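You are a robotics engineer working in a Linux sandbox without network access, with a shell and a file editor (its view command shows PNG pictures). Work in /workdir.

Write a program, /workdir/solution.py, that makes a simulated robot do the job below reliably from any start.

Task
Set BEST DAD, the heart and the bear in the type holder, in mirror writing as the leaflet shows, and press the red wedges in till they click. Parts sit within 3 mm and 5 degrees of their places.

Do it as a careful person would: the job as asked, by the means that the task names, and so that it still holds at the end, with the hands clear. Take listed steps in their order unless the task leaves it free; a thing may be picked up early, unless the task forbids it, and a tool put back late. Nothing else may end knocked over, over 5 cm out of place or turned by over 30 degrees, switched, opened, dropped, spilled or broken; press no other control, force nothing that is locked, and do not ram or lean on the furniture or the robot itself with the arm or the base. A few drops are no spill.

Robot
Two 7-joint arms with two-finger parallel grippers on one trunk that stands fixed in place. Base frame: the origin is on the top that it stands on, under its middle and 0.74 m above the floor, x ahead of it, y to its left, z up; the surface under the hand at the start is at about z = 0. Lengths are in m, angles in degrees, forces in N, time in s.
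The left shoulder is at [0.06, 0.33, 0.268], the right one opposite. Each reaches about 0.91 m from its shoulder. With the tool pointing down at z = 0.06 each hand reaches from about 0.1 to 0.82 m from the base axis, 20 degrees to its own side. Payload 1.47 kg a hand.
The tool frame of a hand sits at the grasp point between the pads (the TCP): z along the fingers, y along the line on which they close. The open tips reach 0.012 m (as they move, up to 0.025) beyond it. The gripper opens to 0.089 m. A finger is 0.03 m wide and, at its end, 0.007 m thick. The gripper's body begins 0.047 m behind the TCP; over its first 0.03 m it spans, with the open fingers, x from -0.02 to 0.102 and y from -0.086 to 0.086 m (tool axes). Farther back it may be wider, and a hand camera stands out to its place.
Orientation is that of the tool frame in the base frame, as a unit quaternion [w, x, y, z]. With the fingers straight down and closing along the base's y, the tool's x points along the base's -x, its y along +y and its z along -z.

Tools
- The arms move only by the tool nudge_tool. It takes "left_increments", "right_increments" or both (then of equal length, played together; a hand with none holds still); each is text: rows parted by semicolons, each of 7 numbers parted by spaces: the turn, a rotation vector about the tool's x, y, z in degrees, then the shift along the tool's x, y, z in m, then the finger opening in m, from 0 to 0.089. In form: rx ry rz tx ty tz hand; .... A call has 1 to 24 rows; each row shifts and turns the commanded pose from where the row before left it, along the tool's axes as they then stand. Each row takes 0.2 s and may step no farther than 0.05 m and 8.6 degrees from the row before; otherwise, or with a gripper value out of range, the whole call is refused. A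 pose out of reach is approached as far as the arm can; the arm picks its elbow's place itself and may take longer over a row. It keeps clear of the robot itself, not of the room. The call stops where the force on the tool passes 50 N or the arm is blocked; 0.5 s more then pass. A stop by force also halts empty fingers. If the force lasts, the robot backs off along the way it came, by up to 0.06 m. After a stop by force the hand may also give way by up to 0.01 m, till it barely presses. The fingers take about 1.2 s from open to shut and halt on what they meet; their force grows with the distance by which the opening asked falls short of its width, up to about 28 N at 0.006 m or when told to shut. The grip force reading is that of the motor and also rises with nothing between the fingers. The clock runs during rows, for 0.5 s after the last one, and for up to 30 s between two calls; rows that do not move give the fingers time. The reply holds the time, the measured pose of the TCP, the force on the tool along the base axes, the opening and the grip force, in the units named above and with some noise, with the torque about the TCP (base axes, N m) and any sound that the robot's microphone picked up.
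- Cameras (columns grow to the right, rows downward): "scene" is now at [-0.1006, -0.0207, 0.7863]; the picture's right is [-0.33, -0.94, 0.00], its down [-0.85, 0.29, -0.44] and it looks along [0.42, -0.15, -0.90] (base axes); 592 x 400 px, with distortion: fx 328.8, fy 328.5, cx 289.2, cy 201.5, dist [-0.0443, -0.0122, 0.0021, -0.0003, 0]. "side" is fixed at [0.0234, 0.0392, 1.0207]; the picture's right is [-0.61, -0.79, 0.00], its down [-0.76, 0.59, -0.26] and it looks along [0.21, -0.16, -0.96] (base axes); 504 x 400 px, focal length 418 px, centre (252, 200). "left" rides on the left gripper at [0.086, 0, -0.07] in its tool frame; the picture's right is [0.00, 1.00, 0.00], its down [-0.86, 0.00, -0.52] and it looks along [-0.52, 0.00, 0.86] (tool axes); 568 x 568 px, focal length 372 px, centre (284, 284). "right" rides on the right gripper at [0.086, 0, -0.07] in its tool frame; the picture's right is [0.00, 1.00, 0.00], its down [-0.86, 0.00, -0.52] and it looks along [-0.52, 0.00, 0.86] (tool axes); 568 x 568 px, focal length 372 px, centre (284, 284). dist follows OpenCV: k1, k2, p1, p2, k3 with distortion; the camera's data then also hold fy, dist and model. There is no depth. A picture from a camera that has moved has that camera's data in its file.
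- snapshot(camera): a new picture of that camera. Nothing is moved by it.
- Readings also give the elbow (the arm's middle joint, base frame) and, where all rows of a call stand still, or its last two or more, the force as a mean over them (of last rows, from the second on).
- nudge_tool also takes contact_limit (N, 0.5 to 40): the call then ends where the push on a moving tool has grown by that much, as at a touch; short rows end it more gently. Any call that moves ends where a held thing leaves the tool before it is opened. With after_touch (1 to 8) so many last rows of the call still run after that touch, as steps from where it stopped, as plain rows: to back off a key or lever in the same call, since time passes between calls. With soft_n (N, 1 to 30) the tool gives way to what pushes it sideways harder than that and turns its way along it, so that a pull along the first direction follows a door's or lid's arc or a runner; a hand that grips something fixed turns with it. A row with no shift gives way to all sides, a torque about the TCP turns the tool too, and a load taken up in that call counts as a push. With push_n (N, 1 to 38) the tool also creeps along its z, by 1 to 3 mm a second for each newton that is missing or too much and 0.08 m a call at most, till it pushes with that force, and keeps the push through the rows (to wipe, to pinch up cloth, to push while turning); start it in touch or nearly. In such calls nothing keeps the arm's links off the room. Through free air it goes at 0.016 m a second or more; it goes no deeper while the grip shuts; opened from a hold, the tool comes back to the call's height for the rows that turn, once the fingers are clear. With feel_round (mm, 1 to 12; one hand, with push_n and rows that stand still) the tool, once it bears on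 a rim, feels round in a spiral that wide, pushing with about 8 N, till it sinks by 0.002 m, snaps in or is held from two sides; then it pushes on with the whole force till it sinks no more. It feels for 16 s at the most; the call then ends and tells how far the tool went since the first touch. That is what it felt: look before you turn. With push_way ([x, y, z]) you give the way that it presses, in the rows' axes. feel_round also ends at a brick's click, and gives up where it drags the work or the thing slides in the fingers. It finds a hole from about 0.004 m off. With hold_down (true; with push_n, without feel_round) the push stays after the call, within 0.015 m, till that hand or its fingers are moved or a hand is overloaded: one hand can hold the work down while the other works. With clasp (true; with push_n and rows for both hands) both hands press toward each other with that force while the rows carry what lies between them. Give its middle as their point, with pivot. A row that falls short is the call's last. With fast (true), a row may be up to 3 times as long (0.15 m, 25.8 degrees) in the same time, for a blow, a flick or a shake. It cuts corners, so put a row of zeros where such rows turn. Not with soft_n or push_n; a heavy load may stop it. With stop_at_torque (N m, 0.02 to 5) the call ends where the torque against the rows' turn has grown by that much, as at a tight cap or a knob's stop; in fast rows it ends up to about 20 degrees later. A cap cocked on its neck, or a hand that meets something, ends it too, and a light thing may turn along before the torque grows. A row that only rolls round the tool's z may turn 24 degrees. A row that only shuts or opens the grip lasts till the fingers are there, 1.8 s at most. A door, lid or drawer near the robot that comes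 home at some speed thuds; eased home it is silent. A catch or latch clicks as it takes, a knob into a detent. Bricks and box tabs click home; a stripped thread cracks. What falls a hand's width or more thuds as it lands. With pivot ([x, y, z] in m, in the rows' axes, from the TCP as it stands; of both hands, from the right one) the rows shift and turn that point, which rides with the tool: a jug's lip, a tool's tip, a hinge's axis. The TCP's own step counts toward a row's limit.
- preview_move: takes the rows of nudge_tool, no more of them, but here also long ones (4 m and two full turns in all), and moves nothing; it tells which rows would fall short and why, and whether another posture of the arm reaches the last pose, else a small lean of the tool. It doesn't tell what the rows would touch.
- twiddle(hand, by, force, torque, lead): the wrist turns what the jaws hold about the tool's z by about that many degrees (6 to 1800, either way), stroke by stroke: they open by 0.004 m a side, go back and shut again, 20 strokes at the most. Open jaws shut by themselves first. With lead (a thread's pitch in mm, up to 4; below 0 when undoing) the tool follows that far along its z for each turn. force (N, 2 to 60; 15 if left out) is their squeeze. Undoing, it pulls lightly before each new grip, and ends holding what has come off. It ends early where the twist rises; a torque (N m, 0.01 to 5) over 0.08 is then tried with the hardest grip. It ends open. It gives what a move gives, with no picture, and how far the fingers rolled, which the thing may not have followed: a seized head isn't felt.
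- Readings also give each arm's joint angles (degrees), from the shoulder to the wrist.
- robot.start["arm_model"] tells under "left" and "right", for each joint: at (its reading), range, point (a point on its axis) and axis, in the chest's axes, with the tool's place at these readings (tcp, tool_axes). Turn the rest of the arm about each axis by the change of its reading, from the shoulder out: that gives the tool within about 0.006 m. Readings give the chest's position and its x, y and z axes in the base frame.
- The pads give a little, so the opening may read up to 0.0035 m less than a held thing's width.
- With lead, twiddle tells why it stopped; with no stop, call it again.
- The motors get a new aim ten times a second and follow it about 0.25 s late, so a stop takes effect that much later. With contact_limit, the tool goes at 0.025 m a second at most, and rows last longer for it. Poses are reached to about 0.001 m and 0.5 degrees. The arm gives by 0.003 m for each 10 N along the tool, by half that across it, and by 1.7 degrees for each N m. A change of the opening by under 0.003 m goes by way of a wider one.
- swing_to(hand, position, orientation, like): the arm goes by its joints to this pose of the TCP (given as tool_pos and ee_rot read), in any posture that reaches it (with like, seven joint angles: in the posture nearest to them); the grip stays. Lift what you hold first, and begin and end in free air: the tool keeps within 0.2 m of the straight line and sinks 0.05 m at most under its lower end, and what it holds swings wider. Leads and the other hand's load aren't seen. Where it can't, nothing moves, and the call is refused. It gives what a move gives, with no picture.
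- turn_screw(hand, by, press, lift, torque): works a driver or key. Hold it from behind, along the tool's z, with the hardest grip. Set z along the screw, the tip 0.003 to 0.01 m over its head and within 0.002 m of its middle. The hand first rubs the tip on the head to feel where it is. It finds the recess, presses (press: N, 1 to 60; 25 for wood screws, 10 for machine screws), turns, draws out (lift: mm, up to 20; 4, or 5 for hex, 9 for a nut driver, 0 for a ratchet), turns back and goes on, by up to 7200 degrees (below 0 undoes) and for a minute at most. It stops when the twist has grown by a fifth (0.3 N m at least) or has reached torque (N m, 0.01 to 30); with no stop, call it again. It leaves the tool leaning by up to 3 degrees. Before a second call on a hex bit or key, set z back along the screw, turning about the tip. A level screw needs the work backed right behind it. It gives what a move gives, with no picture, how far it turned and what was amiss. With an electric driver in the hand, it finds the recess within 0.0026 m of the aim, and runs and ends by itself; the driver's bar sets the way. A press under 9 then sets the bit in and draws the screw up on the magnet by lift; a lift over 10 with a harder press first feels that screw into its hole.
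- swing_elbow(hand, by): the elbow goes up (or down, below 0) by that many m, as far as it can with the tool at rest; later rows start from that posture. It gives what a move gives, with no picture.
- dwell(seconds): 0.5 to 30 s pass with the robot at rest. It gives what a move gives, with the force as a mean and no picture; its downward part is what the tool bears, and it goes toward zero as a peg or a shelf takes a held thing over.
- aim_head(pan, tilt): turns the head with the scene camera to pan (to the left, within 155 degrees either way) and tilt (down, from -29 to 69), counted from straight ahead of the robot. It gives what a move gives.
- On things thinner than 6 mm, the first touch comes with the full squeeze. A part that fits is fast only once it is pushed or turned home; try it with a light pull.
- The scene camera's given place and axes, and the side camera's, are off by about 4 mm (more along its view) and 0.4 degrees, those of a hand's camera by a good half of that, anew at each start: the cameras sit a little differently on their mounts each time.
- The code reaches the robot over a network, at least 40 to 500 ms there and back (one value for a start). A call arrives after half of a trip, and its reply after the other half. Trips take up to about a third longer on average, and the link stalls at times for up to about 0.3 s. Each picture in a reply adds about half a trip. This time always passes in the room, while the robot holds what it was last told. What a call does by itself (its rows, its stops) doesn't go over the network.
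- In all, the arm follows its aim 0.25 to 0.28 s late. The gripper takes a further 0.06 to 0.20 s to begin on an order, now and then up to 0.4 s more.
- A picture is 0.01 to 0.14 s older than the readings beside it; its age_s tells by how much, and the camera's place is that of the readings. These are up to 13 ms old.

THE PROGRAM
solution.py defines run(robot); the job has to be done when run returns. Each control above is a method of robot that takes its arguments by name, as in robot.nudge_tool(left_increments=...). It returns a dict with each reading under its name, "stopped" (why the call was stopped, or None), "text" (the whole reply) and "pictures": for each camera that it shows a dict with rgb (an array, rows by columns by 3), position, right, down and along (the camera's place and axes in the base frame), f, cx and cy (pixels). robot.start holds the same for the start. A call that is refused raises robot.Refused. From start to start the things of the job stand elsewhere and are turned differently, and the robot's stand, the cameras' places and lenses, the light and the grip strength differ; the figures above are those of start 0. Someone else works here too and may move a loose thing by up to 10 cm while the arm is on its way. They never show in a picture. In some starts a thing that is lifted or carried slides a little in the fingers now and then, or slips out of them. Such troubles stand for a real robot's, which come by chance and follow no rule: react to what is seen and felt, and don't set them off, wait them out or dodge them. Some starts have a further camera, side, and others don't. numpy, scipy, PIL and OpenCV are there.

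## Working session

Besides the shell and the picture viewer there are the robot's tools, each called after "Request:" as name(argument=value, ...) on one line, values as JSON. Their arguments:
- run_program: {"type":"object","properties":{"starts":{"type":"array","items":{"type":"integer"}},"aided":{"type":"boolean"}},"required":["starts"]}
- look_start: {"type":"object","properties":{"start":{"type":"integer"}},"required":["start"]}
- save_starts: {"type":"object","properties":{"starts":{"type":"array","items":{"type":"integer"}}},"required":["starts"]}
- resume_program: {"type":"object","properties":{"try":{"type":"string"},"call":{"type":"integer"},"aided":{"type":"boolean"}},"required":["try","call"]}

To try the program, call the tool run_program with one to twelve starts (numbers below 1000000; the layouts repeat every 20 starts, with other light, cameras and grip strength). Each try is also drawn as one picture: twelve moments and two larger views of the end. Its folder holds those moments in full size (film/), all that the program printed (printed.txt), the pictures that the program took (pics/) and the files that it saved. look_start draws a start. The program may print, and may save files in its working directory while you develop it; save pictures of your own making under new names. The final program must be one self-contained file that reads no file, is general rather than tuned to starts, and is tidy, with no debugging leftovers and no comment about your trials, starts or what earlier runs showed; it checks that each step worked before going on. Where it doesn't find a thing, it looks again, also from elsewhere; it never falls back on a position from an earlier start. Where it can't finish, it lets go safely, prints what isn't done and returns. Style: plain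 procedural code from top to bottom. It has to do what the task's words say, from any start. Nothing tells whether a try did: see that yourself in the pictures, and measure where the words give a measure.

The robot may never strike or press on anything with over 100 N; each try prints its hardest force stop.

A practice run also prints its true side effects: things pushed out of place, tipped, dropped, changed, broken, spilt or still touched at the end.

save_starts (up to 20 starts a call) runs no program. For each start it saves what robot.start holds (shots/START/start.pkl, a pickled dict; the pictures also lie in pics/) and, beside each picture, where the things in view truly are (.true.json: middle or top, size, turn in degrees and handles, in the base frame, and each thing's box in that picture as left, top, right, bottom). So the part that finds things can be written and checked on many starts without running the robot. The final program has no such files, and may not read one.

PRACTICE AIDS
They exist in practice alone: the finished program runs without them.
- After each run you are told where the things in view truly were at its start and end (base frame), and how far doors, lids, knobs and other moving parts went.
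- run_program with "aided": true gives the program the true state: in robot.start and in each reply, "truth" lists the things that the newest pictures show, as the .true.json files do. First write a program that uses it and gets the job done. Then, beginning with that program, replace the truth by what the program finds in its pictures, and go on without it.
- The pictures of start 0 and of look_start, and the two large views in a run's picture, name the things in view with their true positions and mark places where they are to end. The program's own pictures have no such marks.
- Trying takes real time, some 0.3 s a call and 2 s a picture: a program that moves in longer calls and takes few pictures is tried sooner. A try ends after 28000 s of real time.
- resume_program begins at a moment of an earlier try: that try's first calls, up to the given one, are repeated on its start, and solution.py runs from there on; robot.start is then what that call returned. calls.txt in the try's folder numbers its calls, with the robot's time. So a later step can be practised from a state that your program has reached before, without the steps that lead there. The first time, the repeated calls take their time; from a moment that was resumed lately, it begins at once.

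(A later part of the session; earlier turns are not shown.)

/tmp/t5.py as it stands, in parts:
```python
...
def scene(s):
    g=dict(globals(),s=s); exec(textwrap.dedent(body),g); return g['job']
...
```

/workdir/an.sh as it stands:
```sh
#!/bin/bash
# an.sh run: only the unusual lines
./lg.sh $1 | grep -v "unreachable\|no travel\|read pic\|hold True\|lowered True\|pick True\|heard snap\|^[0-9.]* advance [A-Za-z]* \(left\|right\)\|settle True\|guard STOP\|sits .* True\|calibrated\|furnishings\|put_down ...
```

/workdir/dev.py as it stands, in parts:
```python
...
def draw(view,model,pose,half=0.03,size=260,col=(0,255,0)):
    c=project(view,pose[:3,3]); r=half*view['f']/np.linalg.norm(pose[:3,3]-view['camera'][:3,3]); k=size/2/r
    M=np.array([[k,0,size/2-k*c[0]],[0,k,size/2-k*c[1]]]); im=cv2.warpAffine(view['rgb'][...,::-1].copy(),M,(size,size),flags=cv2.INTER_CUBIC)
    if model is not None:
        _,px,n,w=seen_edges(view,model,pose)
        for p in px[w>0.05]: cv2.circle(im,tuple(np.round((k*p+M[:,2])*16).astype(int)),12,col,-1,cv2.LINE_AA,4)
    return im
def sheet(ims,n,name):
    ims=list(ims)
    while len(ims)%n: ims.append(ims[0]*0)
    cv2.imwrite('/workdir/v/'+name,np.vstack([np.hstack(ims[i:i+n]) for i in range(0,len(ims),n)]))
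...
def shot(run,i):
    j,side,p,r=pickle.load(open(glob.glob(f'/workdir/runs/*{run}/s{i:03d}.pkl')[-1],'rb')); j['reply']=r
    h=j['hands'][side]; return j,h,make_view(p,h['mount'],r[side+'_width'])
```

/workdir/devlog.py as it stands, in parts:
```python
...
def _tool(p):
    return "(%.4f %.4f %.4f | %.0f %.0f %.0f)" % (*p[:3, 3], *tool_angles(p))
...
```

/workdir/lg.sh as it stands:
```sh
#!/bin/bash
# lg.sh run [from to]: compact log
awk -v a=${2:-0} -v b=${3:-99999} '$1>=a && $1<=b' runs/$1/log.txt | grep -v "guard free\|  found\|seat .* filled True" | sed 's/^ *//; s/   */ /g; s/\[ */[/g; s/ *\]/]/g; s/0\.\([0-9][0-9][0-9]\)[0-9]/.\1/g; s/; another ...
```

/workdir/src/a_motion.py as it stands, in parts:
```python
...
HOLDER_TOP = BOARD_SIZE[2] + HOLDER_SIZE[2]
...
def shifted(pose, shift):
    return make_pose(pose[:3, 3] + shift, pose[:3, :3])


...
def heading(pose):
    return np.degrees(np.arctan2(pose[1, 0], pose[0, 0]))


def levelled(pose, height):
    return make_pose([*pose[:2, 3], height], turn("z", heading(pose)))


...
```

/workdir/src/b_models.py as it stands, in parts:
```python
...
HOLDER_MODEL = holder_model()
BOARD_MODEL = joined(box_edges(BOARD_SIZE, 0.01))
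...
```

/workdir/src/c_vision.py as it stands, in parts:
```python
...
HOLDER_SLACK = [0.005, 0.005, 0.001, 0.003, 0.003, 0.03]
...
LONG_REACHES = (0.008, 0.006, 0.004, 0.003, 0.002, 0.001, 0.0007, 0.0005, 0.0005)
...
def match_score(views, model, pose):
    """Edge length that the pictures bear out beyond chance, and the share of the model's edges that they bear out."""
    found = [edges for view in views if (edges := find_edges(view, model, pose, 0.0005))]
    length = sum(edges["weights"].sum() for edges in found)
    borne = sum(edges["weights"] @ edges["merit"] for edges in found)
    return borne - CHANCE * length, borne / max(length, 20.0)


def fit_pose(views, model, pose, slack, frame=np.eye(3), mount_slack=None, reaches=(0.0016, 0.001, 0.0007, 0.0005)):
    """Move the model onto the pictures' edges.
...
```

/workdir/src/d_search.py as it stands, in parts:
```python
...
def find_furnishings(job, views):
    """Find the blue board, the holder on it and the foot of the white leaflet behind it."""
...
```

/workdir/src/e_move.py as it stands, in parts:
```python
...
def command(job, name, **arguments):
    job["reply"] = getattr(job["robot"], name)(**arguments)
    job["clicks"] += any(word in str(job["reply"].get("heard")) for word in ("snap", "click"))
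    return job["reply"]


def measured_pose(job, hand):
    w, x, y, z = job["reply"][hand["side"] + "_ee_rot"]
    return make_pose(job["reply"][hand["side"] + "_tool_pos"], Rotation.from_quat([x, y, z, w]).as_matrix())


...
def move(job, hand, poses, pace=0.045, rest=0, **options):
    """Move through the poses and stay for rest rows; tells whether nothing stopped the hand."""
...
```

Request:
run_program(starts=[122,104,81,83,85,86,88,89])

```text
start 122: the program ran to its end; ended at 1111 s after 625 calls; force stops 0; side effects: none; picture: runs/024_start122/film.png
truly, at the start (base frame, m): wood type letter middle [0.424, 0.017, 0.02], turned -70.0 degrees; wood type letter middle [0.35, 0.089, 0.02], turned 50.0 degrees; wood type letter middle [0.405, -0.111, 0.02], turned 14.0 degrees; wood type letter middle [0.223, 0.164, 0.009], turned -46.0 degrees; wood type letter middle [0.216, -0.043, 0.02], turned 149.0 degrees; wood type letter middle [0.178, -0.255, 0.011], turned -64.0 degrees; wood type letter middle [0.155, -0.134, 0.011], turned 42.0 degrees; heart block middle [0.246, -0.374, 0.011], turned 141.0 degrees; bear block middle [0.378, -0.281, 0.02], turned -133.0 degrees; locking wedge middle [0.177, 0.054, 0.01], turned 157.0 degrees; locking wedge middle [0.377, -0.371, 0.01], turned -104.0 degrees; locking wedge middle [0.22, 0.019, 0.019], turned 115.0 degrees; type leaflet middle [0.584, -0.048, 0.133], turned -85.0 degrees; type holder middle [0.32, -0.1, 0.017], turned -90.0 degrees; setting board middle [0.32, -0.1, 0.008], turned -90.0 degrees; guest towel middle [0.447, 0.449, 0.023], its own corners [[0.572, 0.478, 0.001], [0.459, 0.491, 0.004], [0.301, 0.506, 0.003], [0.434, 0.407, 0.017]], 18% lying open
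truly, at the end (base frame, m): wood type letter middle [0.341, -0.176, 0.025], turned -90.0 degrees; wood type letter middle [0.34, -0.159, 0.025], turned -90.0 degrees; wood type letter middle [0.34, -0.143, 0.025], turned -90.0 degrees; wood type letter middle [0.34, -0.127, 0.025], turned -90.0 degrees; wood type letter middle [0.298, -0.176, 0.025], turned -90.0 degrees; wood type letter middle [0.298, -0.156, 0.025], turned -90.0 degrees; wood type letter middle [0.298, -0.136, 0.025], turned -90.0 degrees; heart block middle [0.298, -0.116, 0.025], turned -90.0 degrees; bear block middle [0.32, -0.055, 0.025], turned -90.0 degrees; locking wedge middle [0.341, -0.109, 0.024], turned 90.0 degrees; locking wedge middle [0.32, -0.025, 0.024], turned 90.0 degrees; locking wedge middle [0.299, -0.096, 0.024], turned -90.0 degrees; blue t-shirt middle [0.417, -0.629, 0.032], its own corners (two of the hem, then the upper outer ends) [[0.496, -0.624, 0.001], [0.424, -0.633, 0.001], [0.368, -0.531, 0.001], [0.472, -0.706, 0.001]], the middle of its top edge [0.333, -0.607, 0.005], 21% lying open; guest towel middle [0.447, 0.449, 0.023], its own corners [[0.572, 0.478, 0.001], [0.459, 0.491, 0.004], [0.301, 0.506, 0.003], [0.434, 0.407, 0.017]], 18% lying open
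All parts are set and the three wedges have clicked.

start 104: the program ran to its end; ended at 132 s after 110 calls; force stops 0; side effects: none; picture: runs/024_start104/film.png
truly, at the start (base frame, m): wood type letter middle [0.113, -0.123, 0.011], turned -28.0 degrees; wood type letter middle [0.217, 0.092, 0.02], turned -127.0 degrees; wood type letter middle [0.376, -0.255, 0.011], turned 99.0 degrees; wood type letter middle [0.164, -0.087, 0.011], turned 45.0 degrees; wood type letter middle [0.269, 0.217, 0.02], turned -41.0 degrees; wood type letter middle [0.167, 0.166, 0.011], turned 122.0 degrees; wood type letter middle [0.043, -0.176, 0.011], turned 102.0 degrees; heart block middle [0.235, -0.304, 0.011], turned 30.0 degrees; bear block middle [0.16, -0.024, 0.011], turned 23.0 degrees; locking wedge middle [0.159, 0.108, 0.01], turned 10.0 degrees; locking wedge middle [0.253, -0.183, 0.019], turned -176.0 degrees; locking wedge middle [0.22, -0.048, 0.019], turned -39.0 degrees; type leaflet middle [0.558, 0.02, 0.133], turned -94.0 degrees; type holder middle [0.32, 0.0, 0.017], turned -90.0 degrees; blue t-shirt middle [0.417, -0.529, 0.032], its own corners (two of the hem, then the upper outer ends) [[0.496, -0.524, 0.001], [0.424, -0.533, 0.001], [0.368, -0.431, 0.001], [0.472, -0.606, 0.001]], the middle of its top edge [0.333, -0.507, 0.005], 21% lying open; setting board middle [0.32, 0.0, 0.008], turned -90.0 degrees
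truly, at the end (base frame, m): wood type letter middle [0.113, -0.123, 0.011], turned -28.0 degrees; wood type letter middle [0.217, 0.092, 0.02], turned -127.0 degrees; wood type letter middle [0.376, -0.255, 0.011], turned 99.0 degrees; wood type letter middle [0.164, -0.087, 0.011], turned 45.0 degrees; wood type letter middle [0.269, 0.217, 0.02], turned -41.0 degrees; wood type letter middle [0.167, 0.166, 0.011], turned 122.0 degrees; wood type letter middle [0.043, -0.176, 0.011], turned 102.0 degrees; heart block middle [0.235, -0.304, 0.011], turned 30.0 degrees; bear block middle [0.16, -0.024, 0.011], turned 23.0 degrees; locking wedge middle [0.159, 0.108, 0.01], turned 10.0 degrees; locking wedge middle [0.253, -0.183, 0.019], turned -176.0 degrees; locking wedge middle [0.22, -0.048, 0.019], turned -39.0 degrees; blue t-shirt middle [0.417, -0.529, 0.032], its own corners (two of the hem, then the upper outer ends) [[0.496, -0.524, 0.001], [0.424, -0.533, 0.001], [0.368, -0.431, 0.001], [0.472, -0.606, 0.001]], the middle of its top edge [0.333, -0.507, 0.005], 21% lying open; guest towel middle [0.447, 0.549, 0.023], its own corners [[0.572, 0.578, 0.001], [0.459, 0.591, 0.004], [0.301, 0.606, 0.003], [0.434, 0.507, 0.017]], 18% lying open
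Stopped: the type holder can't be found
Not done: B not set, E not set, S not set, T not set, D not set, A not set, D not set, heart not set, bear not set, wedge not set, wedge not set, wedge not set

start 81: the program ran to its end; ended at 858 s after 552 calls; force stops 0; side effects: none; picture: runs/024_start81/film.png
truly, at the start (base frame, m): wood type letter middle [0.102, -0.163, 0.011], turned 109.0 degrees; wood type letter middle [0.216, 0.073, 0.02], turned -165.0 degrees; wood type letter middle [0.289, -0.191, 0.02], turned -158.0 degrees; wood type letter middle [0.127, 0.235, 0.011], turned 62.0 degrees; wood type letter middle [0.279, 0.205, 0.02], turned -63.0 degrees; wood type letter middle [0.2, 0.283, 0.011], turned -19.0 degrees; wood type letter middle [0.216, -0.175, 0.02], turned 14.0 degrees; heart block middle [0.219, 0.173, 0.02], turned -180.0 degrees; bear block middle [0.393, -0.286, 0.011], turned 4.0 degrees; locking wedge middle [0.157, -0.067, 0.01], turned -112.0 degrees; locking wedge middle [0.355, 0.137, 0.019], turned 78.0 degrees; locking wedge middle [0.392, -0.052, 0.019], turned -6.0 degrees; type leaflet middle [0.556, 0.069, 0.133], turned -86.0 degrees; type holder middle [0.32, 0.0, 0.017], turned -90.0 degrees; setting board middle [0.32, 0.0, 0.008], turned -90.0 degrees; blue t-shirt middle [0.417, -0.529, 0.032], its own corners (two of the hem, then the upper outer ends) [[0.496, -0.524, 0.001], [0.424, -0.533, 0.001], [0.368, -0.431, 0.001], [0.472, -0.606, 0.001]], the middle of its top edge [0.333, -0.507, 0.005], 21% lying open
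truly, at the end (base frame, m): wood type letter middle [0.341, -0.076, 0.025], turned -90.0 degrees; wood type letter middle [0.34, -0.059, 0.025], turned -90.0 degrees; wood type letter middle [0.341, -0.044, 0.025], turned -90.0 degrees; wood type letter middle [0.341, -0.028, 0.025], turned -90.0 degrees; wood type letter middle [0.299, -0.076, 0.025], turned -90.0 degrees; wood type letter middle [0.299, -0.056, 0.025], turned -90.0 degrees; wood type letter middle [0.298, -0.035, 0.025], turned -90.0 degrees; heart block middle [0.299, -0.016, 0.025], turned -90.0 degrees; bear block middle [0.319, 0.045, 0.025], turned -90.0 degrees; locking wedge middle [0.341, -0.009, 0.024], turned -90.0 degrees; locking wedge middle [0.32, 0.075, 0.024], turned -90.0 degrees; locking wedge middle [0.299, 0.004, 0.024], turned -90.0 degrees; blue t-shirt middle [0.417, -0.529, 0.032], its own corners (two of the hem, then the upper outer ends) [[0.496, -0.524, 0.001], [0.424, -0.533, 0.001], [0.368, -0.431, 0.001], [0.472, -0.606, 0.001]], the middle of its top edge [0.333, -0.507, 0.005], 21% lying open; guest towel middle [0.447, 0.549, 0.023], its own corners [[0.572, 0.578, 0.001], [0.459, 0.591, 0.004], [0.301, 0.606, 0.003], [0.434, 0.507, 0.017]], 18% lying open
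All parts are set and the three wedges have clicked.

start 83: the program ran to its end; ended at 1813 s after 1137 calls; force stops 0; side effects: none; picture: runs/024_start83/film.png
truly, at the start (base frame, m): wood type letter middle [0.393, 0.036, 0.02], turned 150.0 degrees; wood type letter middle [0.447, 0.168, 0.008], turned 166.0 degrees; wood type letter middle [0.319, -0.202, 0.011], turned 18.0 degrees; wood type letter middle [0.186, 0.137, 0.011], turned 89.0 degrees; wood type letter middle [0.176, 0.099, 0.011], turned -159.0 degrees; wood type letter middle [0.315, 0.383, 0.011], turned 14.0 degrees; wood type letter middle [0.226, -0.22, 0.011], turned 144.0 degrees; heart block middle [0.159, 0.207, 0.011], turned -134.0 degrees; bear block middle [0.117, -0.058, 0.011], turned 65.0 degrees; locking wedge middle [0.17, 0.008, 0.01], turned -166.0 degrees; locking wedge middle [0.131, -0.127, 0.01], turned -123.0 degrees; locking wedge middle [0.232, 0.101, 0.019], turned -82.0 degrees; type holder middle [0.32, 0.1, 0.017], turned -90.0 degrees; type leaflet middle [0.581, 0.155, 0.133], turned -90.0 degrees; setting board middle [0.32, 0.1, 0.008], turned -90.0 degrees; blue t-shirt middle [0.417, -0.429, 0.032], its own corners (two of the hem, then the upper outer ends) [[0.496, -0.424, 0.001], [0.424, -0.433, 0.001], [0.368, -0.331, 0.001], [0.472, -0.506, 0.001]], the middle of its top edge [0.333, -0.407, 0.005], 21% lying open
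truly, at the end (base frame, m): wood type letter middle [0.341, 0.024, 0.025], turned -90.0 degrees; wood type letter middle [0.341, 0.041, 0.025], turned -90.0 degrees; wood type letter middle [0.341, 0.056, 0.025], turned -90.0 degrees; wood type letter middle [0.341, 0.073, 0.025], turned -90.0 degrees; wood type letter middle [0.299, 0.064, 0.025], turned -90.0 degrees; wood type letter middle [0.299, 0.044, 0.025], turned -90.0 degrees; wood type letter middle [0.299, 0.024, 0.025], turned -90.0 degrees; heart block middle [0.299, 0.085, 0.025], turned -90.0 degrees; bear block middle [0.32, 0.145, 0.025], turned -90.0 degrees; locking wedge middle [0.299, 0.104, 0.024], turned 90.0 degrees; locking wedge middle [0.32, 0.175, 0.024], turned 90.0 degrees; locking wedge middle [0.341, 0.091, 0.024], turned -90.0 degrees; blue t-shirt middle [0.417, -0.429, 0.032], its own corners (two of the hem, then the upper outer ends) [[0.496, -0.424, 0.001], [0.424, -0.433, 0.001], [0.368, -0.331, 0.001], [0.472, -0.506, 0.001]], the middle of its top edge [0.333, -0.407, 0.005], 21% lying open; guest towel middle [0.447, 0.649, 0.023], its own corners [[0.572, 0.678, 0.001], [0.459, 0.691, 0.004], [0.301, 0.706, 0.003], [0.434, 0.607, 0.017]], 18% lying open
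All parts are set and the three wedges have clicked.

start 85: the program ran to its end; ended at 4620 s after 2748 calls; force stops 0; side effects: none; picture: runs/024_start85/film.png
truly, at the start (base frame, m): wood type letter middle [0.458, -0.007, 0.011], turned 81.0 degrees; wood type letter middle [0.249, -0.089, 0.02], turned 28.0 degrees; wood type letter middle [0.217, 0.155, 0.02], turned 153.0 degrees; wood type letter middle [0.423, 0.178, 0.02], turned 139.0 degrees; wood type letter middle [0.157, 0.149, 0.011], turned -15.0 degrees; wood type letter middle [0.12, 0.2, 0.011], turned -124.0 degrees; wood type letter middle [0.386, -0.183, 0.02], turned -161.0 degrees; heart block middle [0.242, -0.287, 0.011], turned -124.0 degrees; bear block middle [0.405, 0.071, 0.02], turned -31.0 degrees; locking wedge middle [0.257, 0.17, 0.019], turned -21.0 degrees; locking wedge middle [0.445, -0.13, 0.009], turned -42.0 degrees; locking wedge middle [0.298, 0.326, 0.01], turned -128.0 degrees; type leaflet middle [0.583, -0.044, 0.133], turned -87.0 degrees; type holder middle [0.32, 0.0, 0.017], turned -90.0 degrees; setting board middle [0.32, 0.0, 0.008], turned -90.0 degrees; guest towel middle [0.447, 0.549, 0.023], its own corners [[0.572, 0.578, 0.001], [0.459, 0.59, 0.004], [0.301, 0.606, 0.003], [0.434, 0.506, 0.017]], 18% lying open
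truly, at the end (base frame, m): wood type letter middle [0.341, -0.076, 0.025], turned -90.0 degrees; wood type letter middle [0.341, -0.059, 0.025], turned -90.0 degrees; wood type letter middle [0.342, -0.044, 0.025], turned -90.0 degrees; wood type letter middle [0.342, -0.028, 0.025], turned -90.0 degrees; wood type letter middle [0.299, -0.076, 0.025], turned -90.0 degrees; wood type letter middle [0.299, -0.056, 0.025], turned -90.0 degrees; wood type letter middle [0.299, -0.036, 0.025], turned -90.0 degrees; heart block middle [0.299, -0.016, 0.025], turned -90.0 degrees; bear block middle [0.321, 0.045, 0.025], turned -90.0 degrees; locking wedge middle [0.341, -0.009, 0.024], turned 90.0 degrees; locking wedge middle [0.165, -0.001, 0.009], turned 22.0 degrees; locking wedge middle [0.299, 0.004, 0.024], turned 90.0 degrees; blue t-shirt middle [0.417, -0.529, 0.032], its own corners (two of the hem, then the upper outer ends) [[0.496, -0.525, 0.001], [0.424, -0.533, 0.001], [0.368, -0.431, 0.001], [0.472, -0.606, 0.001]], the middle of its top edge [0.333, -0.507, 0.005], 21% lying open; guest towel middle [0.447, 0.549, 0.023], its own corners [[0.572, 0.578, 0.001], [0.459, 0.59, 0.004], [0.301, 0.606, 0.003], [0.434, 0.506, 0.017]], 18% lying open
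Stopped: the wedge couldn't be set
Not done: wedge not set

start 86: the program ran to its end; ended at 988 s after 604 calls; force stops 0; side effects: none; picture: runs/024_start86/film.png
truly, at the start (base frame, m): wood type letter middle [0.122, -0.149, 0.011], turned 27.0 degrees; wood type letter middle [0.415, 0.32, 0.011], turned -143.0 degrees; wood type letter middle [0.319, -0.289, 0.011], turned -62.0 degrees; wood type letter middle [0.196, -0.136, 0.009], turned -129.0 degrees; wood type letter middle [0.285, 0.239, 0.02], turned 135.0 degrees; wood type letter middle [0.225, 0.173, 0.02], turned 48.0 degrees; wood type letter middle [0.219, 0.057, 0.02], turned -36.0 degrees; heart block middle [0.22, -0.161, 0.02], turned -123.0 degrees; bear block middle [0.434, -0.302, 0.011], turned -150.0 degrees; locking wedge middle [0.2, 0.303, 0.01], turned 142.0 degrees; locking wedge middle [0.415, -0.026, 0.019], turned -16.0 degrees; locking wedge middle [0.409, 0.273, 0.009], turned 15.0 degrees; type leaflet middle [0.559, -0.012, 0.133], turned -93.0 degrees; type holder middle [0.32, 0.0, 0.017], turned -90.0 degrees; setting board middle [0.32, 0.0, 0.008], turned -90.0 degrees; guest towel middle [0.447, 0.549, 0.023], its own corners [[0.572, 0.578, 0.001], [0.459, 0.591, 0.004], [0.301, 0.606, 0.003], [0.434, 0.507, 0.017]], 18% lying open
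truly, at the end (base frame, m): wood type letter middle [0.341, -0.076, 0.025], turned -90.0 degrees; wood type letter middle [0.341, -0.059, 0.025], turned -90.0 degrees; wood type letter middle [0.341, -0.043, 0.025], turned -90.0 degrees; wood type letter middle [0.341, -0.027, 0.025], turned -90.0 degrees; wood type letter middle [0.299, -0.035, 0.025], turned -90.0 degrees; wood type letter middle [0.299, -0.055, 0.025], turned -90.0 degrees; wood type letter middle [0.299, -0.075, 0.025], turned -90.0 degrees; heart block middle [0.299, -0.016, 0.025], turned -90.0 degrees; bear block middle [0.32, 0.045, 0.025], turned -91.0 degrees; locking wedge middle [0.299, 0.005, 0.024], turned 90.0 degrees; locking wedge middle [0.341, -0.008, 0.024], turned 90.0 degrees; locking wedge middle [0.32, 0.075, 0.024], turned 90.0 degrees; blue t-shirt middle [0.417, -0.529, 0.032], its own corners (two of the hem, then the upper outer ends) [[0.496, -0.524, 0.001], [0.424, -0.533, 0.001], [0.368, -0.431, 0.001], [0.472, -0.606, 0.001]], the middle of its top edge [0.333, -0.507, 0.005], 21% lying open; guest towel middle [0.447, 0.549, 0.023], its own corners [[0.572, 0.578, 0.001], [0.459, 0.591, 0.004], [0.301, 0.606, 0.003], [0.434, 0.507, 0.017]], 18% lying open
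truly, parts that move: light switch rocker turns from -7 (shut) to 7 (open) degrees: 7 at the start, 7 to 7 on the way, 7 at the end
All parts are set and the three wedges have clicked.

start 88: the program ran to its end; ended at 1941 s after 1012 calls; force stops 0; side effects: none; picture: runs/024_start88/film.png
truly, at the start (base frame, m): wood type letter middle [0.4, 0.244, 0.011], turned 96.0 degrees; wood type letter middle [0.328, 0.271, 0.02], turned -159.0 degrees; wood type letter middle [0.399, 0.163, 0.008], turned -174.0 degrees; wood type letter middle [0.32, -0.091, 0.02], turned -171.0 degrees; wood type letter middle [0.232, 0.323, 0.02], turned -124.0 degrees; wood type letter middle [0.119, 0.179, 0.011], turned 124.0 degrees; wood type letter middle [0.364, 0.011, 0.02], turned 88.0 degrees; heart block middle [0.11, 0.027, 0.011], turned -25.0 degrees; bear block middle [0.172, 0.079, 0.02], turned -134.0 degrees; locking wedge middle [0.222, 0.272, 0.019], turned -92.0 degrees; locking wedge middle [0.177, 0.201, 0.019], turned -59.0 degrees; locking wedge middle [0.19, 0.153, 0.019], turned 41.0 degrees; type leaflet middle [0.525, 0.027, 0.133], turned -89.0 degrees; type holder middle [0.27, 0.1, 0.017], turned -90.0 degrees; setting board middle [0.27, 0.1, 0.008], turned -90.0 degrees
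truly, at the end (base frame, m): wood type letter middle [0.291, 0.024, 0.025], turned -90.0 degrees; wood type letter middle [0.29, 0.041, 0.025], turned -90.0 degrees; wood type letter middle [0.29, 0.056, 0.025], turned -90.0 degrees; wood type letter middle [0.29, 0.072, 0.025], turned -90.0 degrees; wood type letter middle [0.248, 0.024, 0.025], turned -90.0 degrees; wood type letter middle [0.248, 0.044, 0.025], turned -90.0 degrees; wood type letter middle [0.248, 0.064, 0.025], turned -90.0 degrees; heart block middle [0.248, 0.084, 0.025], turned -90.0 degrees; bear block middle [0.269, 0.145, 0.025], turned -90.0 degrees; locking wedge middle [0.248, 0.104, 0.024], turned -90.0 degrees; locking wedge middle [0.269, 0.175, 0.024], turned -89.0 degrees; locking wedge middle [0.29, 0.091, 0.024], turned -90.0 degrees; blue t-shirt middle [0.367, -0.429, 0.032], its own corners (two of the hem, then the upper outer ends) [[0.446, -0.424, 0.001], [0.374, -0.433, 0.001], [0.318, -0.331, 0.001], [0.422, -0.506, 0.001]], the middle of its top edge [0.283, -0.407, 0.005], 21% lying open; guest towel middle [0.397, 0.649, 0.023], its own corners [[0.522, 0.678, 0.001], [0.409, 0.691, 0.004], [0.251, 0.706, 0.003], [0.384, 0.607, 0.017]], 18% lying open
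All parts are set and the three wedges have clicked.

start 89: the program ran to its end; ended at 1097 s after 577 calls; force stops 0; side effects: none; picture: runs/024_start89/film.png
truly, at the start (base frame, m): wood type letter middle [0.367, 0.083, 0.02], turned 124.0 degrees; wood type letter middle [0.089, 0.026, 0.011], turned -2.0 degrees; wood type letter middle [0.399, 0.231, 0.011], turned -2.0 degrees; wood type letter middle [0.302, 0.265, 0.02], turned 99.0 degrees; wood type letter middle [0.33, 0.399, 0.011], turned -97.0 degrees; wood type letter middle [0.252, 0.386, 0.011], turned 66.0 degrees; wood type letter middle [0.294, -0.064, 0.02], turned 122.0 degrees; heart block middle [0.172, 0.127, 0.02], turned -176.0 degrees; bear block middle [0.118, -0.026, 0.011], turned 100.0 degrees; locking wedge middle [0.188, 0.177, 0.019], turned -140.0 degrees; locking wedge middle [0.261, -0.215, 0.01], turned -48.0 degrees; locking wedge middle [0.186, 0.019, 0.019], turned 156.0 degrees; type leaflet middle [0.548, 0.145, 0.133], turned -87.0 degrees; guest towel middle [0.397, 0.649, 0.023], its own corners [[0.522, 0.678, 0.001], [0.409, 0.691, 0.004], [0.251, 0.706, 0.003], [0.384, 0.607, 0.017]], 18% lying open; type holder middle [0.27, 0.1, 0.017], turned -90.0 degrees; setting board middle [0.27, 0.1, 0.008], turned -90.0 degrees
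truly, at the end (base frame, m): wood type letter middle [0.291, 0.024, 0.025], turned -90.0 degrees; wood type letter middle [0.291, 0.041, 0.025], turned -90.0 degrees; wood type letter middle [0.292, 0.056, 0.025], turned -90.0 degrees; wood type letter middle [0.291, 0.072, 0.025], turned -90.0 degrees; wood type letter middle [0.249, 0.064, 0.025], turned -90.0 degrees; wood type letter middle [0.249, 0.044, 0.025], turned -90.0 degrees; wood type letter middle [0.25, 0.024, 0.025], turned -90.0 degrees; heart block middle [0.249, 0.084, 0.025], turned -90.0 degrees; bear block middle [0.27, 0.145, 0.025], turned -90.0 degrees; locking wedge middle [0.291, 0.091, 0.024], turned -89.0 degrees; locking wedge middle [0.27, 0.174, 0.024], turned 91.0 degrees; locking wedge middle [0.249, 0.104, 0.024], turned -90.0 degrees; blue t-shirt middle [0.367, -0.429, 0.032], its own corners (two of the hem, then the upper outer ends) [[0.446, -0.424, 0.001], [0.374, -0.433, 0.001], [0.318, -0.331, 0.001], [0.422, -0.506, 0.001]], the middle of its top edge [0.283, -0.407, 0.005], 21% lying open; guest towel middle [0.397, 0.649, 0.023], its own corners [[0.522, 0.678, 0.001], [0.409, 0.691, 0.004], [0.251, 0.706, 0.003], [0.384, 0.607, 0.017]], 18% lying open
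All parts are set and the three wedges have clicked.
```

```bash
cd /workdir && cp -r src bak/src_024; cat runs/024_start104/log.txt | cut -c1-220; cat > /tmp/v9.py <<'E'
exec(open('/workdir/dev.py').read())
ims=[]
for i in range(1,7):
    j,h,v=shot('024_start104',i); ims.append(cv2.resize(v['rgb'][...,::-1].copy(),(380,380),interpolation=cv2.INTER_AREA))
sheet(ims,3,'a.png')
E
python /tmp/v9.py
```

```text
   0.0 # unwind
   6.7 # unwind
  54.9 furnishings False 6 share 0.42 board [0.3184 0.0016] -89.2 holder [0.3181 0.0017] -87.6 leaflet [0.4597 0.0277] -93.0
  87.2 furnishings False 6 share 0.41 board [0.3182 0.0018] -89.1 holder [0.3187 0.0019] -87.4 leaflet [0.46   0.0283] -93.5
 121.6 furnishings False 6 share 0.41 board [0.3182 0.0018] -89.0 holder [0.3188 0.0018] -87.4 leaflet [0.46   0.0283] -93.5
 121.6 Traceback (most recent call last):
  File "solution.py", line 1764, in g
    try: return f(*a)
                ~^^^^
  File "solution.py", line 1241, in get_bearings
    raise RuntimeError("the type holder can't be found")
RuntimeError: the type holder can't be found

 132.2 end calls 58 previews 34 pics 18 cpu 4 {}
```

View /workdir/v/a.png

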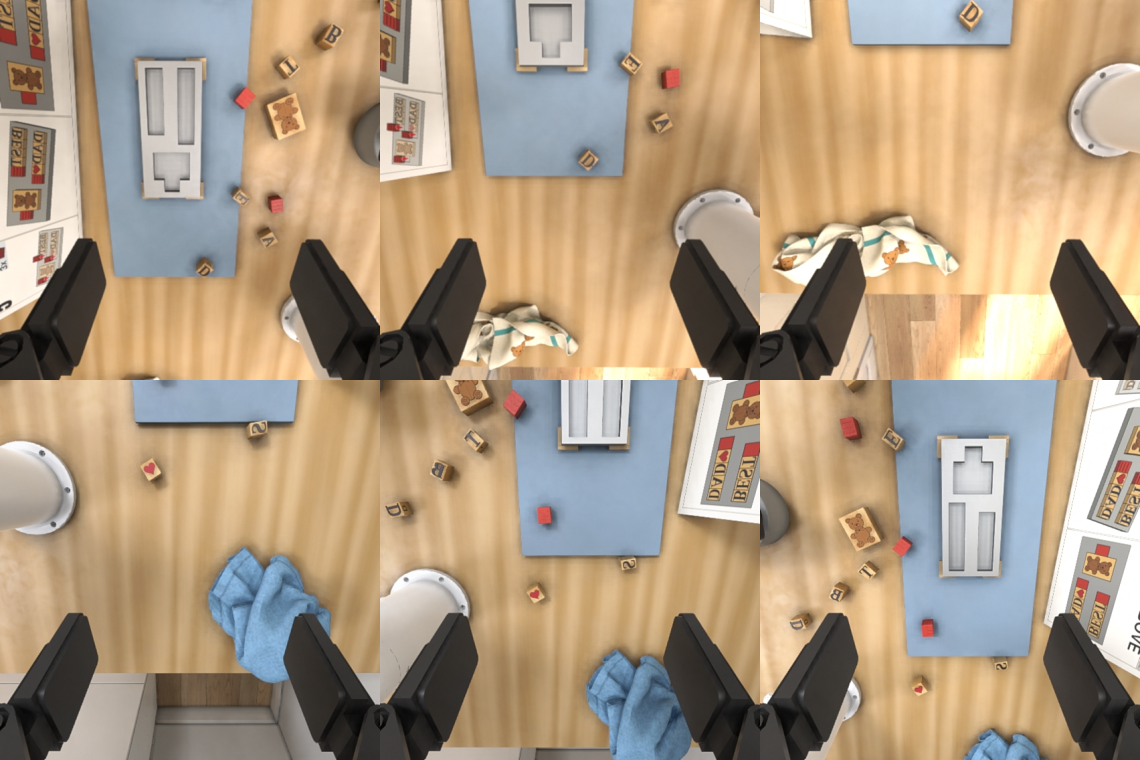

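```bash
cd /workdir && grep -h "furnishings" runs/02[1-4]*/log.txt | awk '{print $6}' | awk 'NR%2==1' | sort | tr '\n' ' '; echo; grep -h calibrated runs/02[1-4]*/log.txt | sed 's/.*4 \[//; s/\] share.*//' | python -c "
import sys,numpy as np
A=np.array([list(map(float,l.split())) for l in sys.stdin if 'cal' not in l]); print(A.shape,A.std(0).round(1),np.abs(A).max(0))"; cat > /tmp/v10.py <<'E'
exec(open('/workdir/dev.py').read())
S=[shot('024_start104',i) for i in range(1,7)]; V=[s[2] for s in S]; job=S[-1][0]
find_furnishings(job,V); ims=[]
for s,v in zip(S,V):
    h,_=fit_pose([v],HOLDER_MODEL,levelled(job['board'],HOLDER_TOP),HOLDER_SLACK,reaches=LONG_REACHES)
    b,_=fit_pose([v],BOARD_MODEL,job['board'],HOLDER_SLACK,reaches=LONG_REACHES)
    print(s[1]['side'],np.round(h[:3,3]*1000,1),'%.1f'%heading(h),np.round(match_score([v],HOLDER_MODEL,h),2),np.round(b[:3,3]*1000,1),'%.1f'%heading(b),np.round(match_score([v],BOARD_MODEL,b),2))
for i in (0,5): ims.append(draw(V[i],HOLDER_MODEL,job['holder'],half=.12,size=500))
sheet(ims,2,'a.png')
E
python /tmp/v10.py
```

```text
0.41 0.42 0.49 0.50 0.53 0.58 0.62 0.64 0.67 0.68 0.68 0.69 0.70 0.70 0.71 0.71 0.72 0.73 0.73 0.73 0.73 0.75 0.76 0.76 0.76 0.76 0.76 0.77 0.77 0.78 0.79 0.82 0.82 
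left [314.8   2.6  24.1] -90.1 [233.7    0.82] [314.7   3.7   2.1] -90.1 [49.65  0.74]
left [314.4   2.8  23. ] -90.1 [89.71  0.85] [314.2   2.9   2. ] -90.1 [35.11  0.77]
left [318.4   1.6  24.7] -89.2 [0. 0.] [313.8   2.1   2.7] -90.0 [32.24  0.85]
right [318.4   1.6  24.7] -89.2 [0. 0.] [320.8   1.    3.1] -89.9 [26.82  0.77]
right [320.8   0.5  24.6] -90.0 [99.31  0.84] [321.    0.8   2.7] -90.0 [35.99  0.79]
right [321.2   0.6  24.4] -90.0 [247.44   0.86] [321.2  -0.    2.8] -90.0 [53.7   0.78]Traceback (most recent call last):
  File "<string>", line 3, in <module>
    A=np.array([list(map(float,l.split())) for l in sys.stdin if 'cal' not in l]); print(A.shape,A.std(0).round(1),np.abs(A).max(0))
                ~~~~^^^^^^^^^^^^^^^^^^^^^^
ValueError: could not convert string to float: '-1.000e-04]'
```

View /workdir/v/a.png

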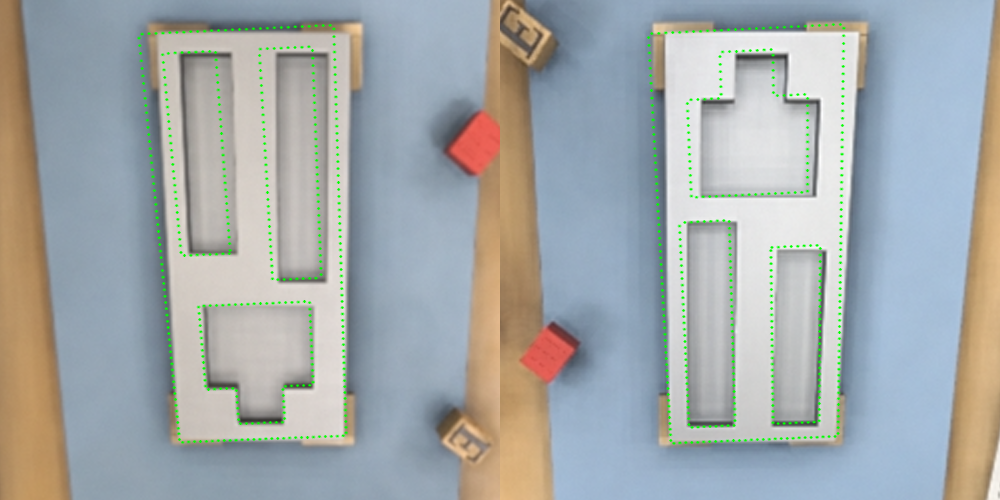

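```bash
cd /workdir && ./an.sh 024_start85 | grep -v "  found\|end calls\|^[0-9.]* ! nudge_tool.*held thing" | cut -c1-140 | head -70; grep "found" runs/024_start85/log.txt | tail -8 | cut -c1-100
```

```text
861.2 review 4 BESTDADhb... [.319 -0.]
1090.4 pick False (.185 .007 .028 | 22 59 -0) open 0.034 w .034 in hand [-5.8 0. 29.2]
1090.4 advance -> False
1090.4 # look_again
1116.6 review 4 BESTDADhbww. [3.2e-01 -2.0e-04]
1215.0 pick False (.185 .007 .028 | 22 60 -1) open 0.034 w .033 in hand [-5.8 0. 29.2]
1215.0 advance -> False
1215.0 # look_again
1232.3 review 4 BESTDADhbww. [0.32 -0.]
1351.4 pick False (.185 .007 .028 | 22 60 -0) open 0.034 w .033 in hand [-5.8 0. 29.2]
1351.4 advance -> False
1351.4 # look_again
1373.5 review 4 BESTDADhbww. [3.202e-01 -2.000e-04]
1463.9 pick False (.185 .007 .028 | 23 60 -0) open 0.034 w .033 in hand [-5.8 0. 29.2]
1463.9 advance -> False
1463.9 # look_again
1481.2 review 4 BESTDADhbww. [3.2e-01 -2.0e-04]
1570.5 pick False (.186 .007 .028 | 22 60 0) open 0.034 w .033 in hand [-5.8 0. 29.2]
1570.5 advance -> False
1570.5 # look_again
1596.6 review 4 BESTDADhbww. [3.2e-01 -2.0e-04]
1678.6 pick False (.185 .007 .028 | 23 60 -1) open 0.034 w .033 in hand [-5.8 0. 29.2]
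1678.6 advance -> False
1678.6 # look_again
1696.0 review 4 BESTDADhbww. [3.2e-01 1.0e-04]
1815.6 pick False (.185 .007 .028 | 21 60 -0) open 0.034 w .033 in hand [-5.8 0. 29.2]
1815.6 advance -> False
1815.6 # look_again
1837.9 review 4 BESTDADhbww. [3.204e-01 -2.000e-04]
1919.5 pick False (.185 .007 .028 | 23 60 -1) open 0.034 w .033 in hand [-5.8 -0. 29.2]
1919.5 advance -> False
1919.5 # look_again
1936.8 review 4 BESTDADhbww. [0.32 -0.]
2047.8 pick False (.185 .007 .028 | 22 60 -0) open 0.034 w .033 in hand [-5.8 -0. 29.2]
2047.8 advance -> False
2047.8 # look_again
2070.0 review 4 BESTDADhbww. [3.202e-01 -1.000e-04]
2160.9 pick False (.185 .007 .028 | 23 60 -0) open 0.034 w .033 in hand [-5.8 -0. 29.2]
2160.9 advance -> False
2160.9 # look_again
2178.3 review 4 BESTDADhbww. [.320 0.]
2269.8 pick False (.185 .007 .028 | 22 60 -0) open 0.034 w .034 in hand [-5.8 0. 29.2]
2269.8 advance -> False
2269.8 # look_again
2296.0 review 4 BESTDADhbww. [3.202e-01 -1.000e-04]
2378.5 pick False (.185 .007 .028 | 23 60 -1) open 0.034 w .033 in hand [-5.8 0. 29.2]
2378.5 advance -> False
2378.5 # look_again
2395.8 review 4 BESTDADhbww. [.320 0.]
2511.4 pick False (.185 .007 .028 | 22 60 -0) open 0.034 w .033 in hand [-5.8 -0. 29.2]
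2511.4 advance -> False
2511.4 # look_again
2537.5 review 4 BESTDADhbww. [.320 -0.]
2617.8 pick False (.185 .007 .028 | 23 60 -1) open 0.034 w .034 in hand [-5.8 0. 29.2]
2617.8 advance -> False
2617.8 # look_again
2635.1 review 4 BESTDADhbww. [3.203e-01 -1.000e-04]
2750.0 pick False (.185 .007 .028 | 22 60 -0) open 0.034 w .033 in hand [-5.8 0. 29.2]
2750.0 advance -> False
2750.0 # look_again
2776.1 review 4 BESTDADhbww. [3.202e-01 -1.000e-04]
2864.2 pick False (.185 .007 .028 | 23 60 -1) open 0.034 w .034 in hand [-5.8 0. 29.2]
2864.2 advance -> False
2864.2 # look_again
2881.5 review 4 BESTDADhbww. [.320 -0.]
2996.6 pick False (.185 .007 .028 | 22 60 -0) open 0.034 w .033 in hand [-5.8 0. 29.2]
2996.6 advance -> False
2996.6 # look_again
3018.8 review 4 BESTDADhbww. [.320 0.]
3107.4 pick False (.185 .007 .028 | 22 60 -1) open 0.034 w .034 in hand [-5.8 0. 29.2]
3763.9   found wedge +x0 (0.1647 -0.0016 0.0086) yaw -80.2 sc 122 sh 0.52 lead 64
3873.1   found wedge -x0 (0.1643 -0.0010 0.0089) yaw 62.9 sc 113 sh 0.52 lead 62
4006.9   found wedge +x0 (0.1646 -0.0018 0.0084) yaw -95.1 sc 113 sh 0.50 lead 12
4111.6   found wedge +x0 (0.1642 -0.0012 0.0087) yaw -115.9 sc 111 sh 0.52 lead 48
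4252.8   found wedge +x0 (0.1648 -0.0016 0.0086) yaw -88.2 sc 113 sh 0.50 lead 14
4349.6   found wedge +x0 (0.1642 -0.0009 0.0088) yaw -109.2 sc 109 sh 0.51 lead 62
4485.2   found wedge +x0 (0.1647 -0.0016 0.0084) yaw -104.0 sc 121 sh 0.52 lead 20
4587.6   found wedge +x0 (0.1643 -0.0008 0.0089) yaw -111.0 sc 107 sh 0.51 lead 50
```

```bash
cd /workdir && ./lg.sh 024_start85 1020 1216 | cut -c1-170; grep "^1088\|^1089\|^1213" runs/024_start85/log.txt | cut -c1-300; awk '$2>1070 && $2<1092' runs/024_start85/calls.txt
```

```text
1031.3 guard STOP off [0.8 -0. 6.8] F [0.3, 0.5, 0.9] w .020 
1034.2 put_down (.164 .000 .037 | 112 0 -0) wedge +x0 (.165 -.000 .009) yaw 162.5 sc 0 sh 0.00 lead 0
1034.2 advance wedge right wedge +x0 (.165 -.000 .009) yaw 162.5 sc 0 sh 0.00 lead 0
1038.9 read pic 61 1 wedge +x0 (.164 -.001 .008) yaw -112.6 sc 48 sh 0.75 lead 4
1049.0 read pic 62 2 wedge +x0 (.165 -.000 .009) yaw -160.1 sc 82 sh 0.57 lead 4
1061.2 read pic 63 3 wedge +x0 (.165 -.000 .008) yaw -147.9 sc 111 sh 0.54 lead 0
1066.0 read pic 64 4 wedge -x0 (.165 -.000 .008) yaw 33.7 sc 167 sh 0.54 lead 4
1089.0 guard STOP off [-0.7 0.3 5.2] F [-0.2, 0.9, -0.4] w .034 
1090.4 pick False (.185 .007 .028 | 22 59 -0) open 0.034 w .034 in hand [-5.8 0. 29.2]
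1090.4 advance -> False
1090.4 # look_again
1116.6 review 4 BESTDADhbww. [3.2e-01 -2.0e-04]
1155.9 advance wedge left wedge -x0 (.164 -.001 .008) yaw 43.0 sc 116 sh 0.51 lead 75
1185.2 read pic 75 1 wedge -x0 (.164 -.000 .008) yaw 102.2 sc 79 sh 0.65 lead 14
1189.5 read pic 76 2 wedge +x0 (.164 -.001 .008) yaw -79.1 sc 142 sh 0.61 lead 29
1209.7 settle True [1.5 0.4] -> 0.7 calls 3
1213.5 guard STOP off [0.2 0.3 7.7] F [-0.8, 0.0, 0.0] w .033 
1215.0 pick False (.185 .007 .028 | 22 60 -1) open 0.034 w .033 in hand [-5.8 0. 29.2]
1215.0 advance -> False
1215.0 # look_again
1089.0      guard STOP off [-0.7  0.3  5.2] F [-0.2, 0.9, -0.4] w 0.0341 
1213.5      guard STOP off [0.2 0.3 7.7] F [-0.8, 0.0, 0.0] w 0.0335 
642 1071.8 s nudge_tool
643 1076.8 s swing_to
644 1078.0 s dwell
645 1078.2 s preview_move
646 1081.4 s nudge_tool
647 1081.7 s preview_move
648 1083.3 s nudge_tool
649 1085.0 s nudge_tool
650 1086.0 s nudge_tool
651 1089.0 s nudge_tool
652 1090.4 s nudge_tool
653 1090.6 s preview_move
```

```bash
cd /workdir && cat probe.sh resume_head.py; cat > /tmp/p5.py <<'E'
def run(robot):
    r = robot.start
    job = {"robot": robot, "reply": r, "clicks": 0}
    side = "right"
    hand = {"side": side, "width": 0.034}
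    hand["aim"] = measured_pose(job, hand)
    print(_tool(hand["aim"]), r[side + "_joint angles"], r[side + "_elbow"])
    r0 = command(job, "dwell", seconds=1)
    for k in range(7):
        move(job, hand, [shifted(hand["aim"], [0, 0, -0.0008])], rest=3)
        r = command(job, "dwell", seconds=1)
        print(_tool(measured_pose(job, hand)), r[side + "_force"], r[side + "_torque"], r.get(side + "_mean force"))
        if np.linalg.norm(r[side + "_force"]) > 9: break
    for c in ("scene", "side", "right"):
        try: robot.snapshot(camera=c)
        except Exception as e: print(c, e)
E
./probe.sh /tmp/p5.py
```

```text
#!/bin/bash
# probe.sh file: solution.py = src + devlog + file (which redefines run)
cd /workdir; cat src/[a-g]_*.py devlog.py $1 > solution.py; python -m py_compile solution.py

def resumed(robot, path, unfill=()):
    job = _pk.load(open(path, "rb"))[0]
    old = job["seats"]
    job.update(robot=robot, reply=robot.start, seats=list_seats(), reviewed=False); _J["job"] = job
    for seat, was in zip(job["seats"], old):
        seat.update(filled=was["filled"], used=was.get("used", was["filled"]), clicked=was["clicked"])
    for hand in job["hands"].values():
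        hand.update(aim=measured_pose(job, hand), load=None, width=WIDE_OPEN)
        hand["parked"] = abs(hand["aim"][1, 3]) > 0.55
    return job
def finish(job):
    try:
        fill_seats(job)
        for hand in job["hands"].values(): park(job, hand)
    except Exception: _log(_tb.format_exc()); print(_tb.format_exc()[-600:])
    print([(s["filled"], s["clicked"]) for s in job["seats"] if not s["filled"] or s["kind"] == "wedge"])
    _log("end calls", _J.get("n"), "cpu %.0f" % _tm.process_time(), {k[4:]: round(v) for k, v in _J.items() if k[:4] == "cpu_" and v > 3})
```

Request:
resume_program(try="024_start85", call=651)

```text
start 85: the program ran to its end; ended at 1116 s after 18 calls; force stops 0; side effects: ty bear is still touched; picture: runs/025_start85/film.png
truly, at the start (base frame, m): wood type letter middle [0.458, -0.007, 0.011], turned 81.0 degrees; wood type letter middle [0.249, -0.089, 0.02], turned 28.0 degrees; wood type letter middle [0.217, 0.155, 0.02], turned 153.0 degrees; wood type letter middle [0.423, 0.178, 0.02], turned 139.0 degrees; wood type letter middle [0.157, 0.149, 0.011], turned -15.0 degrees; wood type letter middle [0.12, 0.2, 0.011], turned -124.0 degrees; wood type letter middle [0.386, -0.183, 0.02], turned -161.0 degrees; heart block middle [0.242, -0.287, 0.011], turned -124.0 degrees; bear block middle [0.405, 0.071, 0.02], turned -31.0 degrees; locking wedge middle [0.257, 0.17, 0.019], turned -21.0 degrees; locking wedge middle [0.445, -0.13, 0.009], turned -42.0 degrees; locking wedge middle [0.298, 0.326, 0.01], turned -128.0 degrees; type leaflet middle [0.583, -0.044, 0.133], turned -87.0 degrees; type holder middle [0.32, 0.0, 0.017], turned -90.0 degrees; setting board middle [0.32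, 0.0, 0.008], turned -90.0 degrees; guest towel middle [0.447, 0.549, 0.023], its own corners [[0.572, 0.578, 0.001], [0.459, 0.59, 0.004], [0.301, 0.606, 0.003], [0.434, 0.506, 0.017]], 18% lying open
truly, at the end (base frame, m): wood type letter middle [0.341, -0.076, 0.025], turned -90.0 degrees; wood type letter middle [0.341, -0.059, 0.025], turned -90.0 degrees; wood type letter middle [0.342, -0.043, 0.025], turned -90.0 degrees; wood type letter middle [0.342, -0.027, 0.025], turned -90.0 degrees; wood type letter middle [0.299, -0.075, 0.025], turned -90.0 degrees; wood type letter middle [0.299, -0.055, 0.025], turned -90.0 degrees; wood type letter middle [0.299, -0.035, 0.025], turned -90.0 degrees; heart block middle [0.299, -0.016, 0.025], turned -90.0 degrees; bear block middle [0.321, 0.045, 0.025], turned -90.0 degrees; locking wedge middle [0.341, -0.008, 0.024], turned 90.0 degrees; locking wedge middle [0.165, -0.001, 0.009], turned 22.0 degrees; locking wedge middle [0.299, 0.005, 0.024], turned 90.0 degrees; type holder middle [0.32, 0.0, 0.017], turned -90.0 degrees; setting board middle [0.32, 0.0, 0.008], turned -90.0 degrees; guest towel middle [0.447, 0.549, 0.023], its own corners [[0.572, 0.578, 0.001], [0.459, 0.59, 0.004], [0.301, 0.606, 0.003], [0.434, 0.506, 0.017]], 18% lying open; type leaflet middle [0.583, -0.044, 0.133], turned -87.0 degrees
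(0.1849 0.0077 0.0342 | 22 59 0) [55.9, 39.2, -3.9, 106.3, 27.4, 90.6, -164.9] [0.1879, -0.1428, 0.4637]
(0.1851 0.0078 0.0335 | 22 59 0) [-0.1, 0.2, 2.0] [0.04, -0.2, 0.01] [-0.27, -0.5, 1.78]
(0.1853 0.0078 0.0330 | 22 59 0) [-3.2, -1.5, 3.7] [0.11, -0.34, -0.06] [-2.42, -0.77, 3.21]
(0.1854 0.0082 0.0323 | 22 58 0) [-1.6, -1.1, 5.5] [0.06, -0.44, -0.09] [-1.6, -1.29, 4.41]
(0.1854 0.0080 0.0318 | 22 58 0) [-2.1, -0.6, 5.3] [0.19, -0.64, 0.0] [-1.75, -0.68, 5.74]
(0.1854 0.0085 0.0315 | 22 58 0) [-1.0, -0.8, 7.3] [0.18, -0.72, -0.1] [-0.66, -1.23, 6.37]
(0.1857 0.0083 0.0307 | 22 57 0) [-2.2, -1.2, 8.1] [0.23, -0.93, -0.07] [-2.26, -1.12, 8.54]
(0.1858 0.0083 0.0302 | 22 57 0) [-4.0, -1.3, 9.8] [0.27, -1.09, -0.07] [-2.97, -1.44, 9.89]
```

```bash
cd /workdir && ls runs/025_start85/pics runs/025_start85/film | head -40; python - <<'E'
import cv2,glob,numpy as np
fs=sorted(glob.glob('/workdir/runs/025_start85/pics/*scene.png'))[-1:]+sorted(glob.glob('/workdir/runs/025_start85/pics/*side.png'))[-1:]
ims=[cv2.resize(cv2.imread(f),None,fx=1.6,fy=1.6,interpolation=cv2.INTER_CUBIC) for f in fs]
cv2.imwrite('/workdir/v/a.png',np.hstack(ims))
E
```

```text
runs/025_start85/film:
00_0s.png
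01_33s.png
02_70s.png
03_109s.png
04_200s.png
05_280s.png
06_390s.png
07_538s.png
08_739s.png
09_868s.png
10_1013s.png
11_1116s.png

runs/025_start85/pics:
723_scene.json
723_scene.png
724_side.json
724_side.png
725_right.json
725_right.png
```

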